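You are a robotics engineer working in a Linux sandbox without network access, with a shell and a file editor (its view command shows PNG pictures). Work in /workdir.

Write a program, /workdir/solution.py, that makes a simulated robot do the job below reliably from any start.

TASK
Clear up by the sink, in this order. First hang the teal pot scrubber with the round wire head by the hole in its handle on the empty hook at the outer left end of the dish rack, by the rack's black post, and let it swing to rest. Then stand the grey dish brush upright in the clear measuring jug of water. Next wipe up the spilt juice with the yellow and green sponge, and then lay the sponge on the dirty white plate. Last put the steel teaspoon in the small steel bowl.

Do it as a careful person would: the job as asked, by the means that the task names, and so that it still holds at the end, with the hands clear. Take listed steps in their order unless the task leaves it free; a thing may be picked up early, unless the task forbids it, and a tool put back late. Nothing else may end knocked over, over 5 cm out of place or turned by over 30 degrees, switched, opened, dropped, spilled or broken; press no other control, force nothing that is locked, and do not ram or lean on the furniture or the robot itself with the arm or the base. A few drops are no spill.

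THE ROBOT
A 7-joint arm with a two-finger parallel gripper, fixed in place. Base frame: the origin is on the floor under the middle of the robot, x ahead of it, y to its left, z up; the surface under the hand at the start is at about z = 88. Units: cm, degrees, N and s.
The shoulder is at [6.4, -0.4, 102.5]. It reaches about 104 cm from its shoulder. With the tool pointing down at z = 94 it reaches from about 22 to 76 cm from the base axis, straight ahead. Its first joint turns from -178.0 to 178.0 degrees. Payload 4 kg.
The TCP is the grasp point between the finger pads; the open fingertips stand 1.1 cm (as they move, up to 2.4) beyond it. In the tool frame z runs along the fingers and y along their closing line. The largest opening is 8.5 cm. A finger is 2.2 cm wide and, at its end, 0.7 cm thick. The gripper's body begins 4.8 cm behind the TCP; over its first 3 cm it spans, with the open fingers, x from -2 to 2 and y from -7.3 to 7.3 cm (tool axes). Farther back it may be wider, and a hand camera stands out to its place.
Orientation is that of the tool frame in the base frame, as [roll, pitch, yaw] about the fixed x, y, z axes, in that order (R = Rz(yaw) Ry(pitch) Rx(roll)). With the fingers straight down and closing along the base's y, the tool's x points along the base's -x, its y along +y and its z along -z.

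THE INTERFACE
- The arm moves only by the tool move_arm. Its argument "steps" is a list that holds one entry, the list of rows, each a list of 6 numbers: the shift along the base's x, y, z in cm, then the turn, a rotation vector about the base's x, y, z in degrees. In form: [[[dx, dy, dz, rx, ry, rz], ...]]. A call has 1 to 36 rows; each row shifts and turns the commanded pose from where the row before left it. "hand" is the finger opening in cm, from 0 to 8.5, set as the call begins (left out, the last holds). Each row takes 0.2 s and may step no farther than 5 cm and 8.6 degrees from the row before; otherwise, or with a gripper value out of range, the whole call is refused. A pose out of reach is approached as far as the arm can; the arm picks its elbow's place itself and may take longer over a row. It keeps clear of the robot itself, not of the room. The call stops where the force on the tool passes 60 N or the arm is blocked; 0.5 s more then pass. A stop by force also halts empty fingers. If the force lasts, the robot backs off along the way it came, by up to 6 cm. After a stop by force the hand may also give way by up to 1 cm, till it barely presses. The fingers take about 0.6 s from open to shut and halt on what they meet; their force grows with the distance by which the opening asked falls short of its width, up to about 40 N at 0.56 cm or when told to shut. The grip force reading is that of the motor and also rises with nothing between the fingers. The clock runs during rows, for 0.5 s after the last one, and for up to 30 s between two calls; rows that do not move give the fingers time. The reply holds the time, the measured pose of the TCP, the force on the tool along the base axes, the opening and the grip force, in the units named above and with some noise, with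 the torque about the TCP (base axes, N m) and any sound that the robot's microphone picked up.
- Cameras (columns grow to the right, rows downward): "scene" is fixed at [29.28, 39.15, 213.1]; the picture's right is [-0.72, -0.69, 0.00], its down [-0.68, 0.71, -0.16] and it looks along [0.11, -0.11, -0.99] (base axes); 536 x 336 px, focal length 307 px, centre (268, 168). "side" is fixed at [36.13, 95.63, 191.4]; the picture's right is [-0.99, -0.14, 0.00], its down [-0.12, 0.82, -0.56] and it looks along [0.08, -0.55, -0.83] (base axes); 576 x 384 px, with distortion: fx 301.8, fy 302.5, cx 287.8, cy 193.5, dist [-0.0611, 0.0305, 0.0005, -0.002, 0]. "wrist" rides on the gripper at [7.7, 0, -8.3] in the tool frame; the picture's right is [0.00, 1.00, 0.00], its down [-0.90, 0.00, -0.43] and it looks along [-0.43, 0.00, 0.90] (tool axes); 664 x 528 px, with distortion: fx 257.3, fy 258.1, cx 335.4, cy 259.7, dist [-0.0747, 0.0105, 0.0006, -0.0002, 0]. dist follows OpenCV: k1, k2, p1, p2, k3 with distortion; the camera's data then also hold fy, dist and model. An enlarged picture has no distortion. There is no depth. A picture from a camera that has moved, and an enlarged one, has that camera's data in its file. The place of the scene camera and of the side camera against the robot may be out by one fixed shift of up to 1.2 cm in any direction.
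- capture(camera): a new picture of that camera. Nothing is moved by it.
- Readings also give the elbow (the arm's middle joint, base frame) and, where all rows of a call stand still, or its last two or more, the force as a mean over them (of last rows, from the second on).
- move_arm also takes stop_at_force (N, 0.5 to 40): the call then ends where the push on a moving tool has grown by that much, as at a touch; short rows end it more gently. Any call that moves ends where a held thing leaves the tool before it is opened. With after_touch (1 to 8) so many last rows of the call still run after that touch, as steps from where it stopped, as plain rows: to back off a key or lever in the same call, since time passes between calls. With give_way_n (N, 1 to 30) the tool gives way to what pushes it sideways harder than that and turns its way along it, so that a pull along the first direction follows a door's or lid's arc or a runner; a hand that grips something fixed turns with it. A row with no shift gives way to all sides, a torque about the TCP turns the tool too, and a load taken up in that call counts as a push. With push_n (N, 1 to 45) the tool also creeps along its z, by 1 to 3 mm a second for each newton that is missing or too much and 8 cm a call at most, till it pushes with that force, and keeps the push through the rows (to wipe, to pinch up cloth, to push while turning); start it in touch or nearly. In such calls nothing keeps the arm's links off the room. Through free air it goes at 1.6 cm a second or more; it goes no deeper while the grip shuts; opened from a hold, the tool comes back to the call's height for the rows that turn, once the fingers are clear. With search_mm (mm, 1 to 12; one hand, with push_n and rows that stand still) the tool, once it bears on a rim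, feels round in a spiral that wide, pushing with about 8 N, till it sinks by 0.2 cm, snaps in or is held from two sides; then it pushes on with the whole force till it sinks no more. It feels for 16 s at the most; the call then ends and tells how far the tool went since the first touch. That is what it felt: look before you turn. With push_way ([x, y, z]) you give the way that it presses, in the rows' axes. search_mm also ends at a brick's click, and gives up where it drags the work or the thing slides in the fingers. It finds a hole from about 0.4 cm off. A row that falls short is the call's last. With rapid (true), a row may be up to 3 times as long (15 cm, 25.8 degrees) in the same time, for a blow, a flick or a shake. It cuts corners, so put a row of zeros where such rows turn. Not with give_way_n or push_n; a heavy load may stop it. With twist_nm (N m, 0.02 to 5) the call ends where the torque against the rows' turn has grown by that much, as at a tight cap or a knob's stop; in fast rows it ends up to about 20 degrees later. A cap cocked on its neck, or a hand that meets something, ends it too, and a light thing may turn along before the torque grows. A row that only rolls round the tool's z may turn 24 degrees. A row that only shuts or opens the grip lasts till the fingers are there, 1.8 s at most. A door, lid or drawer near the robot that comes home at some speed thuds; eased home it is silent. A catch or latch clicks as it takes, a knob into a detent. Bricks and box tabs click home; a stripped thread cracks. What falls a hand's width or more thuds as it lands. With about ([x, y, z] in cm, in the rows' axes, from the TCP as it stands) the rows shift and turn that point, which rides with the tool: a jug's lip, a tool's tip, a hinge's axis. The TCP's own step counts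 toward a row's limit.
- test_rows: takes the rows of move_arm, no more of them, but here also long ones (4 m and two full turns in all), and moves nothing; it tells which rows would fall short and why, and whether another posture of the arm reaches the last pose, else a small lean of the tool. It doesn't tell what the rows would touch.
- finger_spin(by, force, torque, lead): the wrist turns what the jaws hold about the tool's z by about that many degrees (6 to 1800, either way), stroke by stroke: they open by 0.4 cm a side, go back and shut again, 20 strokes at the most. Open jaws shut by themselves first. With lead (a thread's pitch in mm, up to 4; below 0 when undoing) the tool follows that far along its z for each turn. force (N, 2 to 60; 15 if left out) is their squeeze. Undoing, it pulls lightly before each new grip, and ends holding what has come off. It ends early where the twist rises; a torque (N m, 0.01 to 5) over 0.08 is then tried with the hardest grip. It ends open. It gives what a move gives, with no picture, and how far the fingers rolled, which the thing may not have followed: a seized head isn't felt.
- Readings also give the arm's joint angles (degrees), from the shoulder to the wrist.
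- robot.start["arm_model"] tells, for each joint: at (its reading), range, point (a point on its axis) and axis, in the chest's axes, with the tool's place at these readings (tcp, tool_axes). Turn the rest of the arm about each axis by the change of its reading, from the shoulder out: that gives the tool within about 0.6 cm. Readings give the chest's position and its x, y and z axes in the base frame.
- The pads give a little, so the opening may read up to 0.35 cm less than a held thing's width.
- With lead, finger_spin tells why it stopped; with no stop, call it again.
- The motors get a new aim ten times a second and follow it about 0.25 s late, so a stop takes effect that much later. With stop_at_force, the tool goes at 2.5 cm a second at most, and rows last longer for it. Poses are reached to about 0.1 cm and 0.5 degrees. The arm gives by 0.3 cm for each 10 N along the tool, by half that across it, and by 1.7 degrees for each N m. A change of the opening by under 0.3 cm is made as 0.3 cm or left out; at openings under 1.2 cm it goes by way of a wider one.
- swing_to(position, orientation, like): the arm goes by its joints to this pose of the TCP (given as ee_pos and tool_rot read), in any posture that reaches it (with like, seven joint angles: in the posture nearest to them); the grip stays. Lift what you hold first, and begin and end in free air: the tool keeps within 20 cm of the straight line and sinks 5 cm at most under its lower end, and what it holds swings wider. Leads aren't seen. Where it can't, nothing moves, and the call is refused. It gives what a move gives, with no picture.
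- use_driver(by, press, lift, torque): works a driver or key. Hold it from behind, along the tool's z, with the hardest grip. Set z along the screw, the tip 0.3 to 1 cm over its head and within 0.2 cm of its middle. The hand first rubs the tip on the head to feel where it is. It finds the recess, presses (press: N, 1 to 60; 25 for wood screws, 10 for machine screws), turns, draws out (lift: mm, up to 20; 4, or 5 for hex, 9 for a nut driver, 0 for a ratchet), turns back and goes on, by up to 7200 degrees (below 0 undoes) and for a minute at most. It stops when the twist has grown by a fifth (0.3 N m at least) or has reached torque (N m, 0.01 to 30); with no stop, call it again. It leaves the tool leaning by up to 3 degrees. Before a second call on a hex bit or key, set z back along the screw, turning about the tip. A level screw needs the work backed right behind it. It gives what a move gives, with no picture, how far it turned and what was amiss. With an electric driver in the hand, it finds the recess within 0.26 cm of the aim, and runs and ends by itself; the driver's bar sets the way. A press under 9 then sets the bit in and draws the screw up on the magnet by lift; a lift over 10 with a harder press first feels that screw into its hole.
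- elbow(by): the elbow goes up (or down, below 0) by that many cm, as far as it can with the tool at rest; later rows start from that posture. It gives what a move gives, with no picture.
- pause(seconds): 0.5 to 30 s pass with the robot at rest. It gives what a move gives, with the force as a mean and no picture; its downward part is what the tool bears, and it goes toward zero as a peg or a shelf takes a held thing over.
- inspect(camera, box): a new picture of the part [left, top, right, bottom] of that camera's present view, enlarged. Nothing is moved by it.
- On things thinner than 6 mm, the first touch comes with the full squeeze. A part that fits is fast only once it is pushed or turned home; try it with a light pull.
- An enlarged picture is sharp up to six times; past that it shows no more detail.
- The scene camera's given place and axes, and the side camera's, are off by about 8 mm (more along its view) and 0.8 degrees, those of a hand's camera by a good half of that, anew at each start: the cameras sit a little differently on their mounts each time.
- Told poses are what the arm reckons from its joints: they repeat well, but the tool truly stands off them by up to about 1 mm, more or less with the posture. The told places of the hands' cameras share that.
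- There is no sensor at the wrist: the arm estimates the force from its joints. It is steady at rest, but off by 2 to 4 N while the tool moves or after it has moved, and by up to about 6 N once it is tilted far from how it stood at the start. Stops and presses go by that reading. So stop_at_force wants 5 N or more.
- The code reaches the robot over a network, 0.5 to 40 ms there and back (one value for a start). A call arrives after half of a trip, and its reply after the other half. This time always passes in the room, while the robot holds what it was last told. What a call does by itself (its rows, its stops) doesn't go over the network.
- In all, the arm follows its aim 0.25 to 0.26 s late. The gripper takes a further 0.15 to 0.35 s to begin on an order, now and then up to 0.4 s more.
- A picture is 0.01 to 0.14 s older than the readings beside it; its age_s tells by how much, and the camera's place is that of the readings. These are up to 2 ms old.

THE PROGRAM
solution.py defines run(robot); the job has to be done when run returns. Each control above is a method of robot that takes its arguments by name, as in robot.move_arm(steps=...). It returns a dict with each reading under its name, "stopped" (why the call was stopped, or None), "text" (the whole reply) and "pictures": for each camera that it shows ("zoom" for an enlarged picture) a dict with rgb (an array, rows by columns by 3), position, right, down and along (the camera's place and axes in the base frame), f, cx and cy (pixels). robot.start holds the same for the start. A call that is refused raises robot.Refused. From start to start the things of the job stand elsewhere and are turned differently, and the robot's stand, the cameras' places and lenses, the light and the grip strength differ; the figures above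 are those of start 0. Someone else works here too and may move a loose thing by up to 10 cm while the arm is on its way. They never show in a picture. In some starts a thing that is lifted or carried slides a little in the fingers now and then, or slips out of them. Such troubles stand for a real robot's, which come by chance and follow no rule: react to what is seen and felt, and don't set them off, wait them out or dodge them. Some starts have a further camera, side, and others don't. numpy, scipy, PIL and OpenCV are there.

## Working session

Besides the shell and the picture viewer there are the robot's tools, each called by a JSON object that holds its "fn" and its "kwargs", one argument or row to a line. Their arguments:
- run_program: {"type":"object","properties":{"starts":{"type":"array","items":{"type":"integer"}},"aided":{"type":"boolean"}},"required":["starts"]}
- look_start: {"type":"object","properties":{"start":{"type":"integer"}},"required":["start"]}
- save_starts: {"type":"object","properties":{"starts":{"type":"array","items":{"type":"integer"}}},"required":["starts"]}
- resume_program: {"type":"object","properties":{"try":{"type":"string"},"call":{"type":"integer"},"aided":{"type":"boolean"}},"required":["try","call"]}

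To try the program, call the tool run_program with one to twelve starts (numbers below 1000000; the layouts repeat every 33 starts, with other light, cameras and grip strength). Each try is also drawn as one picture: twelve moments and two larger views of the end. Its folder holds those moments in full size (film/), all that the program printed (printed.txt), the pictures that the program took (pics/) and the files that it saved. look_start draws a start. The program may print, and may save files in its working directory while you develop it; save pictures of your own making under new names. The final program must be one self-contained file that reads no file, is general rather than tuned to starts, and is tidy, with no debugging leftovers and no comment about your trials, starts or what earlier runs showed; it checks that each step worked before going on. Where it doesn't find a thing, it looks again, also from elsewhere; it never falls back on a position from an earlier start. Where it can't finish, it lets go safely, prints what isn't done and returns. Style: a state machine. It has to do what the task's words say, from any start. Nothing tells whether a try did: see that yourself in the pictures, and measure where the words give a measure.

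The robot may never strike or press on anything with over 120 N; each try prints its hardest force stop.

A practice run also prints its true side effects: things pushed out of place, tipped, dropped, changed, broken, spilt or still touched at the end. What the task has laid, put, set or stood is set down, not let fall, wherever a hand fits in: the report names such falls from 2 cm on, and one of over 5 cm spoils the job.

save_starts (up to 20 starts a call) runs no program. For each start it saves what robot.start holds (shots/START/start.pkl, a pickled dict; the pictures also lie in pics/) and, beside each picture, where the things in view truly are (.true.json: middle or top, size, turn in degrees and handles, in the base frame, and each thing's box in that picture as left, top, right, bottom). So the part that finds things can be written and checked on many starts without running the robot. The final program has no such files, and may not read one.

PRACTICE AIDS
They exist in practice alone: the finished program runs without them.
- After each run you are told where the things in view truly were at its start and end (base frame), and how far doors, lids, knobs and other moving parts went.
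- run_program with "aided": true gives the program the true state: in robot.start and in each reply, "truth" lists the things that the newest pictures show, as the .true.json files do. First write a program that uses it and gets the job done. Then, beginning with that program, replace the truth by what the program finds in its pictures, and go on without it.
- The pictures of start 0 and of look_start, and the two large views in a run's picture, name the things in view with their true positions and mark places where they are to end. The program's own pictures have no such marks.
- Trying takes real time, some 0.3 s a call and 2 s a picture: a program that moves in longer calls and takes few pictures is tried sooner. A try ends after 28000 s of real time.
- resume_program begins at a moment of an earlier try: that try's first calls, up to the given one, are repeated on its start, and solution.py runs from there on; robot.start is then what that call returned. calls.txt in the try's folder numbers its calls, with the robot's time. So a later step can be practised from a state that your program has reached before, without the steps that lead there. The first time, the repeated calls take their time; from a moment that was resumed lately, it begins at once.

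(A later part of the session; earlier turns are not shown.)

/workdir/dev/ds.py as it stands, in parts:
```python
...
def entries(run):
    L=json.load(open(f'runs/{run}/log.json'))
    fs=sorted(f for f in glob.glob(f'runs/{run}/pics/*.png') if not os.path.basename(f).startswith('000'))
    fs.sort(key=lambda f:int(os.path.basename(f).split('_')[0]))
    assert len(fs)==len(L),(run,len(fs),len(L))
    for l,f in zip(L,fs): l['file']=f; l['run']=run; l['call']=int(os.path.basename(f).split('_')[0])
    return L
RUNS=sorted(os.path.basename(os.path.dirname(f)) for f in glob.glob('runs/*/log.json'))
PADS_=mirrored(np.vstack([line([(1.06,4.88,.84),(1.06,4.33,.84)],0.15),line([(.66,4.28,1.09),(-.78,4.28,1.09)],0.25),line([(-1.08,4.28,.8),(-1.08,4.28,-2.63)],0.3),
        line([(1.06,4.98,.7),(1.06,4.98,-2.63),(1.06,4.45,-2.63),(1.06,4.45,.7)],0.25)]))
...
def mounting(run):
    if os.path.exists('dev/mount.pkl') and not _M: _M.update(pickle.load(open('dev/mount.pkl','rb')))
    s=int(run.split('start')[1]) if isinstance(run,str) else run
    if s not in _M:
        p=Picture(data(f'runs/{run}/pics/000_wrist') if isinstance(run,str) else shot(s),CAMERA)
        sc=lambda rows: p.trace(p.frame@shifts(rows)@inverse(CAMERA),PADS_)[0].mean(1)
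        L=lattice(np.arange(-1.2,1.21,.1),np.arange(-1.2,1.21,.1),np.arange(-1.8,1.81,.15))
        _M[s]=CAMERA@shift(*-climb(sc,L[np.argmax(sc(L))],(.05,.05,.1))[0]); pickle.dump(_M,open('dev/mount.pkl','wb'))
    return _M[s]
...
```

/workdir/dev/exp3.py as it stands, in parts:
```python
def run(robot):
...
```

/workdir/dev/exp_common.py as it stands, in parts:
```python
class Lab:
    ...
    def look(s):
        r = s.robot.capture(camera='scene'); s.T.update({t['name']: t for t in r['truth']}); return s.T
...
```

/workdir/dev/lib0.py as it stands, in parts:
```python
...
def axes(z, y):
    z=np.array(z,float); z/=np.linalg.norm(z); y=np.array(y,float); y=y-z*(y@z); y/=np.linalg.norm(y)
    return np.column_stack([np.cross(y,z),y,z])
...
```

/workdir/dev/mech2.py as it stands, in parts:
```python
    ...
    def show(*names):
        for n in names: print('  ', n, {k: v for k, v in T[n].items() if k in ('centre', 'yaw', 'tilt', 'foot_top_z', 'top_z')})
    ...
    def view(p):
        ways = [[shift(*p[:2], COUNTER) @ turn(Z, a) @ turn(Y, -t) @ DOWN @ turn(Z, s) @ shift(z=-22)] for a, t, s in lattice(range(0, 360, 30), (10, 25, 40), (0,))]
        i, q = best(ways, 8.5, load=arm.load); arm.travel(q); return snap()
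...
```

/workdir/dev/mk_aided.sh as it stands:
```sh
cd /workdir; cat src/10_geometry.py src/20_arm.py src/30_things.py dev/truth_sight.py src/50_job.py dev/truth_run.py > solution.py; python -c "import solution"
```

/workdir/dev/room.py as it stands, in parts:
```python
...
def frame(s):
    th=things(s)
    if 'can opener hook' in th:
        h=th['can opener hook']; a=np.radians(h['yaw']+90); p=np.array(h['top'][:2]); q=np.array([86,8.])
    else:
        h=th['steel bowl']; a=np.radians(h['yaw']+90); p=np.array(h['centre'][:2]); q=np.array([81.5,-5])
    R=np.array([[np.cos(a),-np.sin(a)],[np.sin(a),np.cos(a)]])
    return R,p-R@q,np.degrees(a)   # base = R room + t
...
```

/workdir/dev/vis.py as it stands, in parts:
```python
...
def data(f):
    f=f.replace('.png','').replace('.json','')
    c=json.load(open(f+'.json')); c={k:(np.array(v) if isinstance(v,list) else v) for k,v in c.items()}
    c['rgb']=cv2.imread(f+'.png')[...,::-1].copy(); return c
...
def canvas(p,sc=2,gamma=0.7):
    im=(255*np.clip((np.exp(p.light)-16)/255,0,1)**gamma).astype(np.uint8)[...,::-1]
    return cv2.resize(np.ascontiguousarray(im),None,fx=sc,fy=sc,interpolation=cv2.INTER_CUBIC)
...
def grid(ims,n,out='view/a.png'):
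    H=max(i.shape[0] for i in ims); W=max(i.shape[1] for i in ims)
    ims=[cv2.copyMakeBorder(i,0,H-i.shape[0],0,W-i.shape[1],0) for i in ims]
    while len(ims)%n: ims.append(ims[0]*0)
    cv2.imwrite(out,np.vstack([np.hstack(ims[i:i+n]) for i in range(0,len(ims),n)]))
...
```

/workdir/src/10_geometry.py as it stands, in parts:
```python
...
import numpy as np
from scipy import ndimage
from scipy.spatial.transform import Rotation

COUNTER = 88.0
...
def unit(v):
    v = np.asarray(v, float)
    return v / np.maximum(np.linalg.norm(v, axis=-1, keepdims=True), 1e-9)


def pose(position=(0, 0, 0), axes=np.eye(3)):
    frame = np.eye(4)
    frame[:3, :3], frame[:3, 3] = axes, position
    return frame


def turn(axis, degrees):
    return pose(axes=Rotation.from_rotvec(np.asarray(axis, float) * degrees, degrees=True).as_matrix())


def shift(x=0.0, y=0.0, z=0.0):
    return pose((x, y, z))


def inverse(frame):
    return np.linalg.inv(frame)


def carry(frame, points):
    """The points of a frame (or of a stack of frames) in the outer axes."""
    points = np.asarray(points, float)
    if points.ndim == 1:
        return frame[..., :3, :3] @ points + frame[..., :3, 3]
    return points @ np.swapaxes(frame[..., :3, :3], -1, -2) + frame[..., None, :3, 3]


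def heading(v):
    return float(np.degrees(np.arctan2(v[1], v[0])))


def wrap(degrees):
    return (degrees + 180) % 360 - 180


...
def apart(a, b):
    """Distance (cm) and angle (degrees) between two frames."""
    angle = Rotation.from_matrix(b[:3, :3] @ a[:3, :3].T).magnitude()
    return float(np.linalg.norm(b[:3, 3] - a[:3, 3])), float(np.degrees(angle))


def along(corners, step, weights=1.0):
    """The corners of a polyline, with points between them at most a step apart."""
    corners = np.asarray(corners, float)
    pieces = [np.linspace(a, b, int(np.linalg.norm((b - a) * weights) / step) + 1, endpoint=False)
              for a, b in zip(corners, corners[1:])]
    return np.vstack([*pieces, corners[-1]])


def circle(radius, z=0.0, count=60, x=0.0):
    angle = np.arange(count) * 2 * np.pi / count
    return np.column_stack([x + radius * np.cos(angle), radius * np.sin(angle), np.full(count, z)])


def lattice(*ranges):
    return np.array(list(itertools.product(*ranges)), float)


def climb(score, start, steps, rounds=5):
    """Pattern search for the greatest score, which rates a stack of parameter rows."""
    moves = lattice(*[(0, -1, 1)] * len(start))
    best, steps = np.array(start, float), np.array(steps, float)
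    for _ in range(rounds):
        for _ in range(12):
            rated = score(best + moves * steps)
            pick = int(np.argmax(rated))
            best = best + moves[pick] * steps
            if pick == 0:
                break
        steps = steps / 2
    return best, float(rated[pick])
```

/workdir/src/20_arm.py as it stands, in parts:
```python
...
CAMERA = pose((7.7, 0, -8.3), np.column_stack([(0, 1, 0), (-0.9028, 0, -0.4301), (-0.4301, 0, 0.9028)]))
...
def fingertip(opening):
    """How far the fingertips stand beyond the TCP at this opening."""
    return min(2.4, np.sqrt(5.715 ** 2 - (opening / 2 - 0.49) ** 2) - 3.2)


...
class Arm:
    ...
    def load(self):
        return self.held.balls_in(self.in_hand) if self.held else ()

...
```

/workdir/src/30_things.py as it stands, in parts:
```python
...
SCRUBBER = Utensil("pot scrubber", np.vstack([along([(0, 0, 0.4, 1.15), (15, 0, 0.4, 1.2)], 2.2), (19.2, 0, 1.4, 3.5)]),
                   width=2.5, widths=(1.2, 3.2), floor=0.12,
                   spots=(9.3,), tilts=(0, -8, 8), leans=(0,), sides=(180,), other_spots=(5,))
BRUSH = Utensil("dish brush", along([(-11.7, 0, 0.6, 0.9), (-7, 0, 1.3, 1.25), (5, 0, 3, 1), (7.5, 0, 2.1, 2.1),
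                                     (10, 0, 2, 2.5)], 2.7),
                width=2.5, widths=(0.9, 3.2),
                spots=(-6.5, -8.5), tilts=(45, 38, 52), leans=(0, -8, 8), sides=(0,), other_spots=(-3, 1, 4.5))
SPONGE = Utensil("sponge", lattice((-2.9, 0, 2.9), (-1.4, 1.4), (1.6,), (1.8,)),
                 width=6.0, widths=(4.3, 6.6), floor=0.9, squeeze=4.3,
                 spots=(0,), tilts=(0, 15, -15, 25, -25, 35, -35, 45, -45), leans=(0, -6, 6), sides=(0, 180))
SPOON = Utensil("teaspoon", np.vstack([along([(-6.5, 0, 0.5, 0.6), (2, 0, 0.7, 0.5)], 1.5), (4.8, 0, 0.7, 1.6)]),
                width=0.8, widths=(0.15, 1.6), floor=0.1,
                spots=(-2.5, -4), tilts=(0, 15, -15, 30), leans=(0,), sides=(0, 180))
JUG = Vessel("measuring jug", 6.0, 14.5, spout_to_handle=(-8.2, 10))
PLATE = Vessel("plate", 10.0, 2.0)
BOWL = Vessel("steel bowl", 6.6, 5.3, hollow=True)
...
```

View /workdir/view/a.png

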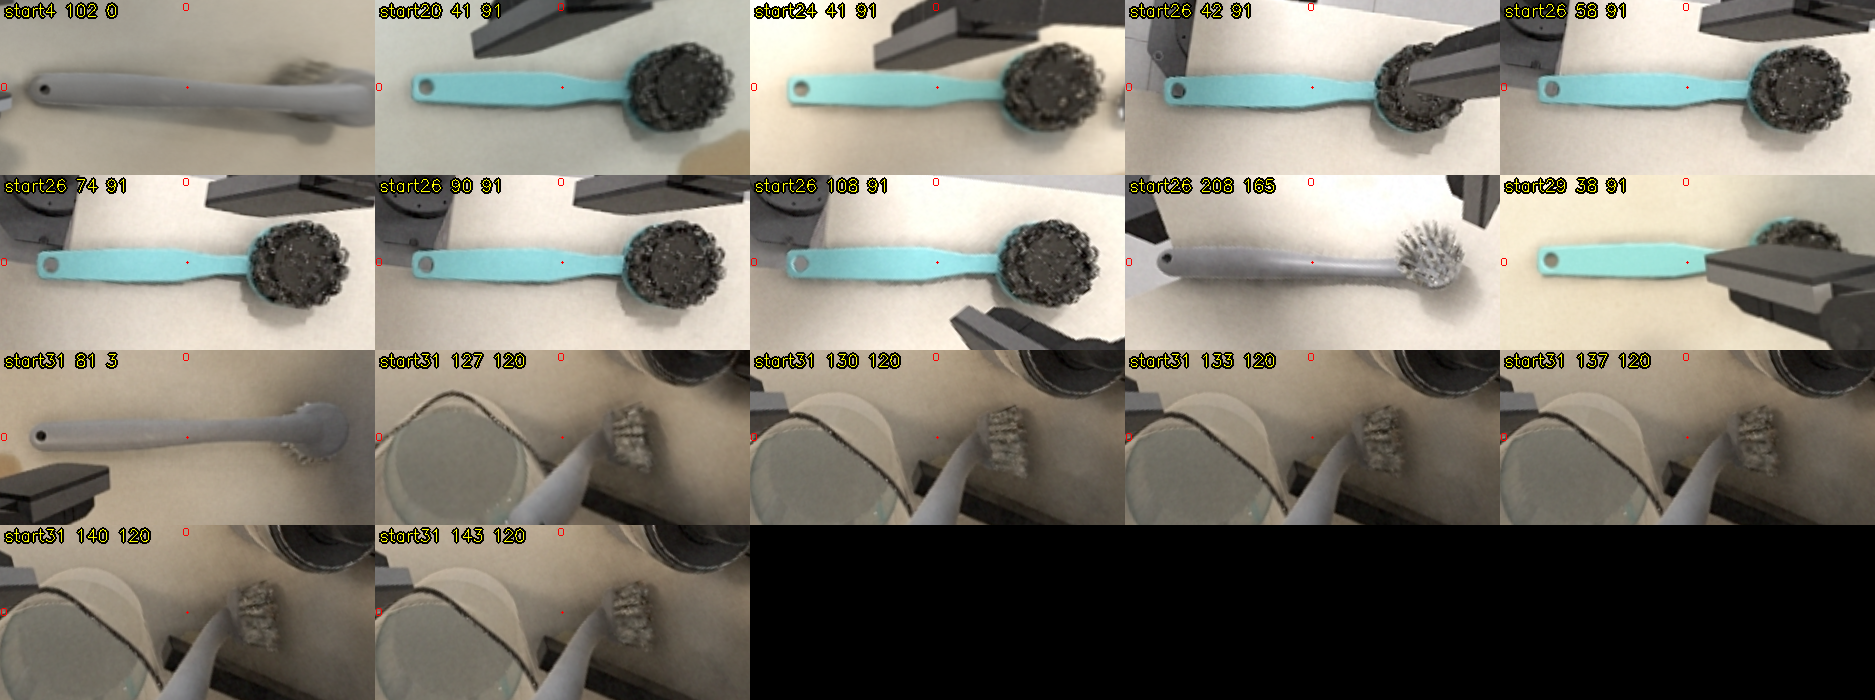

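```bash
cd /workdir && python - <<'E'
import re
s=open('src/10_geometry.py').read()
a=s.index('def climb(')
s=s[:a]+'''def moves(rows):
    """A stack of frames from rows of a shift and a rotation vector."""
    frames = np.tile(np.eye(4), (len(rows), 1, 1))
    frames[:, :3, 3], frames[:, :3, :3] = rows[:, :3], Rotation.from_rotvec(rows[:, 3:], degrees=True).as_matrix()
    return frames


def refine(score, frame, spread, pivot=(0, 0, 0), count=120, rounds=10):
    """The best frame near this one and its score, found by narrowing a cloud of moves about a pivot."""
    random, middle, scatter = np.random.default_rng(0), np.zeros(6), np.diag(spread)
    best, most = frame, -np.inf
    for _ in range(rounds):
        rows = np.vstack([middle, middle + random.normal(size=(count, len(scatter))) @ scatter])
        frames = frame @ pose(pivot) @ moves(rows) @ inverse(pose(pivot))
        scores = score(frames)
        good = np.argsort(-scores)[:12]
        if scores[good[0]] > most:
            best, most = frames[good[0]], float(scores[good[0]])
        middle, scatter = rows[good].mean(axis=0), (rows[good] - middle) / np.sqrt(len(good))
    return best, most
'''
s=s.replace("from scipy import ndimage\n","from numpy.lib.stride_tricks import sliding_window_view\nfrom scipy import ndimage\n")
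open('src/10_geometry.py','w').write(s)
E
cat > src/35_pictures.py <<'E'


# ---------------------------------------------------------------- pictures

TONE = np.array([(1 / 3, 1, -0.5), (1 / 3, 0, 1), (1 / 3, -1, -0.5)], np.float32)


class Colour(Enum):
    """The mean and the tolerance of brightness, warmth and greenness, as logarithms against the counter."""
    BARE = (-0.1, 0.01, 0), (0.6, 0.075, 0.05)
    TEAL = (-0.25, -0.55, 0.18), (0.9, 0.3, 0.14)
    GREY = (-0.35, -0.14, -0.02), (0.7, 0.085, 0.06)
    GREEN = (-0.87, -0.23, 0.36), (0.9, 0.25, 0.2)
    WHITE = (0.15, -0.09, -0.01), (0.45, 0.08, 0.06)
    WATER = (-0.25, -0.08, 0.01), (0.6, 0.08, 0.06)
    STEEL = (-0.8, 0, 0), (0.6, 0.2, 0.08)
    BLACK = (-1.6, -0.05, 0), (0.7, 0.3, 0.15)
    JUICE = (-0.2, 0.4, 0.03), (0.7, 0.24, 0.08)


def edge_field(image):
    """The direction of the edge at each pixel, as the cosine and sine of its double; 0 where there is no edge."""
    image = cv2.GaussianBlur(image, (0, 0), 0.8)
    du, dv = cv2.Sobel(image, -1, 1, 0), cv2.Sobel(image, -1, 0, 1)
    uu, vv, uv = (du * du).sum(axis=2), (dv * dv).sum(axis=2), (du * dv).sum(axis=2)
    strength = uu + vv
    grain = 8 * np.percentile(strength[strength >= strength.max() * 1e-8], 35) + 1e-3
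    sharp = np.dstack([vv - uu, -2 * uv]) / (cv2.dilate(strength, np.ones((3, 3))) + grain)[..., None]
    return (0.6 * sharp + 1.1 * cv2.GaussianBlur(sharp, (0, 0), 2.0)).astype(np.float32)


def doubled(directions):
    u, v = directions[..., 0], directions[..., 1]
    return np.stack([u * u - v * v, 2 * u * v], axis=-1) / (u * u + v * v + 1e-12)[..., None]


def line(corners, step=0.5):
    """An outline along a polyline: rows of a point, a direction and, for a rod, its radius (a fourth column)."""
    rows = along(corners, step)
    middles, directions = (rows[1:] + rows[:-1]) / 2, unit(np.diff(rows[:, :3], axis=0))
    if rows.shape[1] == 3:
        return np.column_stack([middles, directions, np.zeros(len(middles))])
    return np.vstack([np.column_stack([middles[:, :3], directions, side * middles[:, 3]]) for side in (1, -1)])


def ring(radius, z, x=0.0, count=48):
    points = circle(radius, z, count, x)
    return line([*points, points[0]], np.inf)


def mirrored(rows):
    """Points or an outline, together with their image across the plane y = 0."""
    return np.vstack([rows, rows * (1, -1, 1, 1, -1, 1, 1)[:rows.shape[1]]])


@dataclass(frozen=True, eq=False)
class Look:
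    """How a thing shows in a picture: its outline, and points of known colours."""
    outline: np.ndarray
    colours: tuple = ()

    def moved(self, frame):
        outline = np.hstack([carry(frame, self.outline[:, :3]), self.outline[:, 3:6] @ frame[:3, :3].T,
                             self.outline[:, 6:]])
        return Look(outline, tuple((colour, carry(frame, points)) for colour, points in self.colours))


class Picture:
    """A picture of the hand's camera, with the camera's true frame and a mask of what the hand hides."""

    def __init__(self, data, mounting):
        told = pose(data["position"], np.column_stack([data["right"], data["down"], data["along"]]))
        self.tool = told @ inverse(CAMERA)
        self.frame = self.tool @ mounting
        self.place = self.frame[:3, 3]
        self.focal, self.centre = np.array([data["f"], data.get("fy", data["f"])]), (data["cx"], data["cy"])
        self.distortion = data.get("dist", np.zeros(5))
        self.light = np.log(np.asarray(data["rgb"], np.float32) + 16)
        self.clear = np.ones(self.light.shape[:2], np.float32)
        self.tone, self.layers = None, {}

    @cached_property
    def edges(self):
        return edge_field(self.light)

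    def layer(self, colour):
        """How like this colour each pixel is, from 0 to 1."""
        if colour not in self.layers:
            mean, tolerance = np.array(colour.value, np.float32)
            self.layers[colour] = 1 / (1 + np.sum(((self.tone - mean) / tolerance) ** 2, axis=2) ** 2)
        return self.layers[colour]

    def project(self, points):
        local = (points - self.place) @ self.frame[:3, :3]
        x, y = np.clip(np.moveaxis(local[..., :2] / np.maximum(local[..., 2:], 1e-3), -1, 0), -2.5, 2.5)
        k1, k2, p1, p2, k3 = self.distortion
        r = x * x + y * y
        grown = 1 + r * (k1 + r * (k2 + r * k3)) + 2 * (p1 * y + p2 * x)
        return (np.stack([x * grown + p2 * r, y * grown + p1 * r], axis=-1) * self.focal + self.centre).astype("f")

    @staticmethod
    def sample(layer, pixels):
        return cv2.remap(layer, pixels, None, cv2.INTER_LINEAR)

    def hide(self, points):
        """Masks what lies behind the hull of these points."""
        cv2.fillConvexPoly(self.clear, cv2.convexHull(self.project(points).astype(np.int32)), 0.0)

    def trace(self, frames, outline):
        """For each frame and point of an outline, how well an edge runs along it, and whether it is in view."""
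        points, directions = carry(frames, outline[:, :3]), outline[:, 3:6] @ np.swapaxes(frames[:, :3, :3], 1, 2)
        if outline[:, 6].any():
            points = points + outline[:, 6:] * unit(np.cross(directions, points - self.place))
        pixels = self.project(points)
        wanted = doubled(self.project(points + 0.05 * directions) - pixels)
        clear = self.sample(self.clear, pixels)
        return clear * np.sum(self.sample(self.edges, pixels) * wanted, axis=-1), clear

    def share(self, frames, colour, points):
        """For each frame, how well those of its points that are in view have this colour."""
        pixels = self.project(carry(frames, points))
        clear = self.sample(self.clear, pixels)
        return (np.sum(clear * self.sample(self.layer(colour), pixels), axis=1) + 0.25) / (clear.sum(axis=1) + 0.5)

    def rate(self, frames, look):
        """How well a thing at each of these frames fits the picture: 0 not at all, about 0.7 at best."""
        fit, clear = self.trace(frames, look.outline)
        score = 0.05 + fit.sum(axis=1) / np.maximum(clear.sum(axis=1), 1)
        score = np.maximum(score, 0.01) * np.minimum(clear.mean(axis=1) / 0.6, 1)
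        for colour, points in look.colours:
            score = score * (0.15 + 0.85 * self.share(frames, colour, points))
        return score


def rating(look, pictures):
    """A function that rates frames by all the pictures; the one that shows the thing best counts most."""
    return lambda frames: np.linalg.norm([picture.rate(frames, look) for picture in pictures], 3, axis=0)


class Plan:
    """A square of the counter as the pictures show it, in cells along the base's axes."""

    def __init__(self, pictures, middle, half, cell=0.5):
        self.pictures, self.cell = pictures, cell
        steps = np.arange(-half, half, cell)
        self.points = np.dstack([*np.meshgrid(middle[0] + steps, middle[1] + steps), np.full((len(steps),) * 2, COUNTER)])

    def merged(self, height, read, unseen):
        """The mean over the pictures of what read takes from each, on a level at this height."""
        total, weight = 0.01 * unseen, 0.01
        for picture in self.pictures:
            pixels = picture.project(self.points + height * Z)
            clear = cv2.erode(picture.sample(picture.clear, pixels), np.ones((3, 3)))
            total, weight = total + clear * read(picture, pixels), weight + clear
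        return (total / weight).astype(np.float32)

    def layer(self, colour, height=0.0, unseen=0.4):
        return self.merged(height, lambda picture, pixels: picture.sample(picture.layer(colour), pixels), unseen)

    def edges(self, height):
        return self.merged(height, lambda picture, pixels: np.moveaxis(
            edge_field(picture.sample(picture.light, pixels)), 2, 0), 0.0)

    def gather(self, layer, points, weights):
        """For each cell, the weighted mean of a layer over these points about it."""
        cells = np.rint(points[:, :2] / self.cell).astype(int)
        margin = np.abs(cells).max()
        windows = sliding_window_view(np.pad(layer, margin, mode="edge"), layer.shape)
        return sum(float(weight) * windows[y, x] for (x, y), weight in zip(cells + margin, weights)) / len(cells)

    def likely(self, look, yaws, count):
        """The frames on the counter at which a look fits best, roughly and well apart."""
        edges = self.edges(np.median(look.outline[:, 2]))
        layers = [self.layer(colour, points[:, 2].mean()) for colour, points in look.colours]
        scores = []
        for yaw in yaws:
            turned = look.moved(turn(Z, yaw))
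            outline = turned.outline
            points = outline[:, :3] + outline[:, 6:] * np.cross(Z, outline[:, 3:6])
            score = 0.1 + sum(self.gather(part, points, wanted) for part, wanted in zip(edges, doubled(outline[:, 3:5]).T))
            for layer, (_, points) in zip(layers, turned.colours):
                score = score * (0.15 + 0.85 * self.gather(layer, points, np.ones(len(points))))
            scores.append(score)
        scores, frames = np.array(scores), []
        for _ in range(count):
            index, row, column = np.unravel_index(np.argmax(scores), scores.shape)
            frames.append(pose(self.points[row, column]) @ turn(Z, yaws[index]))
            alike = np.abs(wrap(np.array(yaws) - yaws[index])) < 25
            scores[alike, max(row - 6, 0):row + 7, max(column - 6, 0):column + 7] = -1
        return frames
E
cat > src/38_looks.py <<'E'


# ---------------------------------------------------------------- how the things look

def rolled(look, tail, head, angles):
    """A look, and its variants for a thing that has rolled about the line from tail to head."""
    return tuple(look.moved(pose(tail) @ turn(unit(np.subtract(head, tail)), angle) @ inverse(pose(tail)))
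                 for angle in angles)


def beside(corners):
    """Points of bare counter on both sides of a thing."""
    return Colour.BARE, mirrored(np.insert(along(corners, 1.5), 2, 0, axis=1))


PADS = Look(mirrored(np.vstack([
    line([(1.06, 4.88, 0.84), (1.06, 4.33, 0.84)], 0.15), line([(0.66, 4.28, 1.09), (-0.78, 4.28, 1.09)], 0.25),
    line([(-1.08, 4.28, 0.8), (-1.08, 4.28, -2.63)], 0.3),
    line([(1.06, 4.98, 0.7), (1.06, 4.98, -2.63), (1.06, 4.45, -2.63), (1.06, 4.45, 0.7)], 0.25)])))
SCRUBBER_LOOK = Look(
    np.vstack([mirrored(line([(-1.15, 0, 0.4), (-1.1, 0.75, 0.4), (-0.6, 1.1, 0.4), (10, 1.37, 0.4), (13.5, 0.78, 0.4),
                              (16, 0.78, 0.4)], 0.8)), ring(0.65, 0.6, count=10), ring(3.3, 1.2, 19.3, 20)]),
    ((Colour.TEAL, mirrored(along([(1.2, 0.6, 0.6), (10, 0.8, 0.6), (14.5, 0.3, 0.6)], 1.5))),))
BRUSH_LOOK = Look(
    np.vstack([line([(-11.3, 0, 0.7, 1.05), (-7, 0, 1.3, 1.2), (-4, 0, 1.75, 1.15), (2, 0, 2.6, 0.85),
                     (6.5, 0, 3.1, 0.85)], 0.9),
               ring(1.05, 0.7, -11.45, 12)[3:9], ring(0.4, 0.9, -11.4, 6), ring(2.1, 3, 10.2, 18)[np.r_[-7:7]]]),
    ((Colour.GREY, mirrored(along([(-10, 0.5, 1), (-4, 0.5, 1.8), (5, 0.25, 3), (10.5, 0.8, 3)], 1.5))),))
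SPOON_LOOK = Look(np.vstack([
    mirrored(line([(-6.85, 0, 0.1), (-6.6, 0.35, 0.1), (-6, 0.4, 0.15), (-4, 0.35, 0.27), (-2, 0.3, 0.62), (0, 0.25, 1.0),
                   (1.7, 0.18, 1.3), (2.4, 0.25, 1.2)], 0.6)),
    line(circle(1, 1.05, 24)[np.r_[-11:12]] * (2.35, 1.42, 1) + (4.75, 0, 0), np.inf)]))
LOOKS = {
    SCRUBBER: rolled(SCRUBBER_LOOK, (0, 0, 0.4), (19.3, 0, 1.55), (0, 180)),
    BRUSH: rolled(BRUSH_LOOK, (-11.7, 0, 0.8), (10, 0, 2.2), (0, 90, 180, 270)),
    SPOON: rolled(SPOON_LOOK, (-7, 0, 0.65), (7, 0, 0.65), (0, 180)),
    SPONGE: (Look(mirrored(line([(-4.65, 0, 3.1), (-4.65, 2.7, 3.1), (-4.2, 3.15, 3.1), (4.2, 3.15, 3.1), (4.65, 2.7, 3.1),
                                 (4.65, 0, 3.1)], 0.7)),
                  ((Colour.GREEN, lattice((-3.9, -1.3, 1.3, 3.9), (-2.4, 0, 2.4), (3.2,))),)),),
    JUG: (Look(np.vstack([ring(5.85, 14.5)[np.r_[-17:17]], mirrored(line([(-3.5, 4.7, 14.5), (-5.5, 2.6, 14.5), (-7.1, 0, 14.5)], 0.7)),
                          mirrored(line([(6.2, 1, 14), (9.2, 1, 13.5)], 0.8))])),),
    PLATE: (Look(ring(10, 2), ((Colour.WHITE, circle(8, 1.5, 16)),)),),
    BOWL: (Look(np.vstack([ring(7.2, 5.3, count=32), ring(6.5, 5.3, count=32)]), ((Colour.STEEL, circle(5, 5.3, 16)),)),)}
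SURROUNDS = {SCRUBBER: beside([(-2.5, 0), (-2, 2.5), (14, 2.5)]), BRUSH: beside([(-14, 0), (-13, 3), (6, 3)]),
             SPOON: beside([(-8, 0), (-7, 1.5), (1, 1.5), (5, 3), (8.5, 0)])}
RACK_LOOK = Look(np.vstack([mirrored(line([(0.2, 0, 2), (0.2, 0.8, 2), (14, 0.8, 2)], 0.6))]),
                 ((Colour.BLACK, along([(1, 0, 2), (20, 0, 2)], 1.5)), beside([(-2.5, 0), (-2, 2.8), (8, 2.8)])))
E
cat > dev/ds_patch.py <<'E'
E
python - <<'E'
s=open('/workdir/dev/ds.py').read()
a=s.index('PADS_='); b=s.index('_M={}')
s=s[:a]+'PADS_=PADS.outline\n'+s[b:]
s=s.replace("_M[s]=CAMERA@shift(*-climb(sc,L[np.argmax(sc(L))],(.05,.05,.1))[0])","_M[s]=inverse(p.tool)@p.frame@inverse(inverse(p.frame)@refine(lambda F:p.trace(F,PADS_)[0].mean(1),p.frame@shift(*L[np.argmax(sc(L))])@inverse(CAMERA),(.06,.06,.06,0,0,0))[0]@CAMERA)")
open('/workdir/dev/ds.py','w').write(s)
E
cd dev; python - <<'E'
from ds import *
import ds
old=pickle.load(open('dev/mount.pkl','rb')); os.rename('dev/mount.pkl','dev/mount_old.pkl')
for r in RUNS[:6]:
    s=int(r.split('start')[1]); print(s,(mounting(r)-old.get(s,0))[:3,3].round(3))
E
```

```text
0 [-0.002 -0.     0.003]
4 [ 0.002 -0.001  0.   ]
6 [ 0.001  0.001 -0.001]
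11 [ 0.001 -0.    -0.003]
15 [-0.     0.001  0.   ]
18 [ 0.     0.001 -0.002]
```

```bash
cd /workdir && python - <<'E'
s=open('src/38_looks.py').read()
a=s.index('def rolled'); b=s.index('PADS = ')
s=s[:a]+'''def beside(corners):
    """Points of bare counter on both sides of a thing."""
    return Colour.BARE, mirrored(np.insert(along(corners, 1.5), 2, 0, axis=1))


def lying(look, tail, head, rolls, surround):
    """The looks of a thing on the counter, rolled by these angles about the line from its tail to its head."""
    looks = [look.moved(pose(tail) @ turn(unit(np.subtract(head, tail)), roll) @ inverse(pose(tail))) for roll in rolls]
    return tuple(Look(look.outline, (*look.colours, beside(surround))) for look in looks)


'''+s[b:]
s=s.replace("rolled(SCRUBBER_LOOK, (0, 0, 0.4), (19.3, 0, 1.55), (0, 180))","lying(SCRUBBER_LOOK, (0, 0, 0.4), (19.3, 0, 1.55), (0, 180), [(-2.5, 0), (-2, 2.5), (14, 2.5)])")
s=s.replace("rolled(BRUSH_LOOK, (-11.7, 0, 0.8), (10, 0, 2.2), (0, 90, 180, 270))","lying(BRUSH_LOOK, (-11.7, 0, 0.8), (10, 0, 2.2), (0, 90, 180, 270), [(-14, 0), (-13, 3), (6, 3.5)])")
s=s.replace("rolled(SPOON_LOOK, (-7, 0, 0.65), (7, 0, 0.65), (0, 180))","lying(SPOON_LOOK, (-7, 0, 0.65), (7, 0, 0.65), (0, 180), [(-8, 0), (-7, 1.5), (1, 1.5), (5, 3), (8.5, 0)])")
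a=s.index('SURROUNDS'); b=s.index('RACK_LOOK')
s=s[:a]+s[b:]
open('src/38_looks.py','w').write(s)
E
cat > src/40_sight.py <<'E'


# ---------------------------------------------------------------- seeing

def hand_hulls(opening):
    """Sets of points in the tool frame whose hulls cover the hand as its camera sees it."""
    half, tip = opening / 2, fingertip(opening)
    pad = lattice((-1.25, 1.25), (half - 0.15, half + 1.1), (tip + 0.15, tip - 4))
    link = np.vstack([lattice((-1.6, 1.6), (half - 0.2, half + 2.3), (tip - 2.7, tip - 4.8)),
                      lattice((-2, 2), (half + 3,), (tip - 5,)), lattice((-2.1, 2.1), (0.5, 6), (-8,))])
    palm = np.vstack([lattice((-2, 2), (-4, 4), (-4.7,)), lattice((3.8,), (-3.5, 3.5), (-8,))])
    return [palm] + [part * (1, side, 1) for part in (pad, link) for side in (1, -1)]


class Sight:
    """Takes pictures with the hand's camera and finds the things in them."""

    def __init__(self, robot, arm):
        self.robot, self.arm = robot, arm
        scene = robot.start["pictures"]["scene"]
        place, direction = np.array(scene["position"]), np.array(scene["along"])
        self.middle = place + direction * (COUNTER - place[2]) / direction[2]
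        self.aim = heading(self.middle - arm.kinematics.shoulder)
        self.mounting = self.calibrate(Picture(robot.start["pictures"]["wrist"], CAMERA))
        self.counter = None

    @staticmethod
    def calibrate(picture):
        """The camera's true frame on the tool, from where the wide-open finger pads show."""
        offsets = lattice(np.linspace(-1.2, 1.2, 25), np.linspace(-1.2, 1.2, 25), np.linspace(-1.8, 1.8, 25), *[(0,)] * 3)
        frames, score = picture.frame @ moves(offsets) @ inverse(CAMERA), rating(PADS, [picture])
        seen = refine(score, frames[np.argmax(score(frames))], (0.06, 0.06, 0.06, 0, 0, 0))[0]
        return inverse(seen) @ picture.frame

    def develop(self, data, opening):
        """A picture with the hand masked, and its colours told against that of the counter."""
        picture = Picture(data, self.mounting)
        for hull in hand_hulls(opening):
            picture.hide(carry(picture.tool, hull))
        if self.counter is None:
            pixels = picture.project(Plan([], self.middle, 18).points)
            self.counter = np.median(picture.sample(picture.light, pixels)[picture.sample(picture.clear, pixels) > 0.9], 0)
        picture.tone = (picture.light - self.counter) @ TONE
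        return picture

    def search(self, looks, pictures, plan, yaws, count=4):
        """The best frame on the counter for a thing with one of these looks, and its score."""
        pivot = looks[0].outline[:, :3].mean(axis=0)
        spread = (0.6, 0.6, 0, 0, 0, 3 * (len(yaws) > 1))
        found = [refine(rating(looks[0], pictures), frame, spread, pivot, 80, 5) for frame in plan.likely(looks[0], yaws, count)]
        frame = max(found, key=lambda fit: fit[1])[0]
        return max((refine(rating(look, pictures), frame, spread, pivot) for look in looks), key=lambda fit: fit[1])
E
cat >> dev/ds.py <<'E'
np.set_printoptions(precision=2,suppress=True,linewidth=200)
import time
THINGS=dict(scrubber=SCRUBBER,brush=BRUSH,sponge=SPONGE,spoon=SPOON,jug=JUG,plate=PLATE,bowl=BOWL)
BYNAME={t.name:t for t in THINGS.values()}
class FakeArm: pass
def sight_of(run):
    s=int(run.split('start')[1]); S=Sight.__new__(Sight); S.mounting=mounting(run); S.counter=None; S.arm=FakeArm(); S.arm.held=None
    sc=json.load(open(f'runs/{run}/pics/000_scene.json')); p,d=np.array(sc['position']),np.array(sc['along']); S.middle=p+d*(COUNTER-p[2])/d[2]
    L=entries(run); S.develop(data(L[0]['file']),8.5); return S,L
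def pic(S,l):
    S.arm.held=BYNAME.get(l['held']); S.arm.in_hand=np.array(l['in_hand']); S.arm.opening=l['opening']; S.arm.tool=np.array(l['tool'])
    return S.develop(data(l['file']),l['opening'])
def err(F,T,sym=360):
    if T is None or F is None: return None
    d=inverse(T)@F; a=(heading(d[:3,0])+sym/2)%sym-sym/2 if sym else 0
    return np.r_[d[:2,3],a]
SYM={SPONGE:180,PLATE:0,BOWL:0}
E
cd dev; cat > t4.py <<'E'
from ds import *
S,L=sight_of('018_start2'); ims=[]
for c in (7,36,48,85,130,153,177,62,106):
    l=[l for l in L if l['call']==c][0]; p=pic(S,l); im=canvas(p,1,.6); im[p.clear<.5,2]=np.minimum(im[p.clear<.5,2].astype(int)+70,255); ims.append(im)
grid(ims,3)
E
python t4.py
```

```text
(no output)
```

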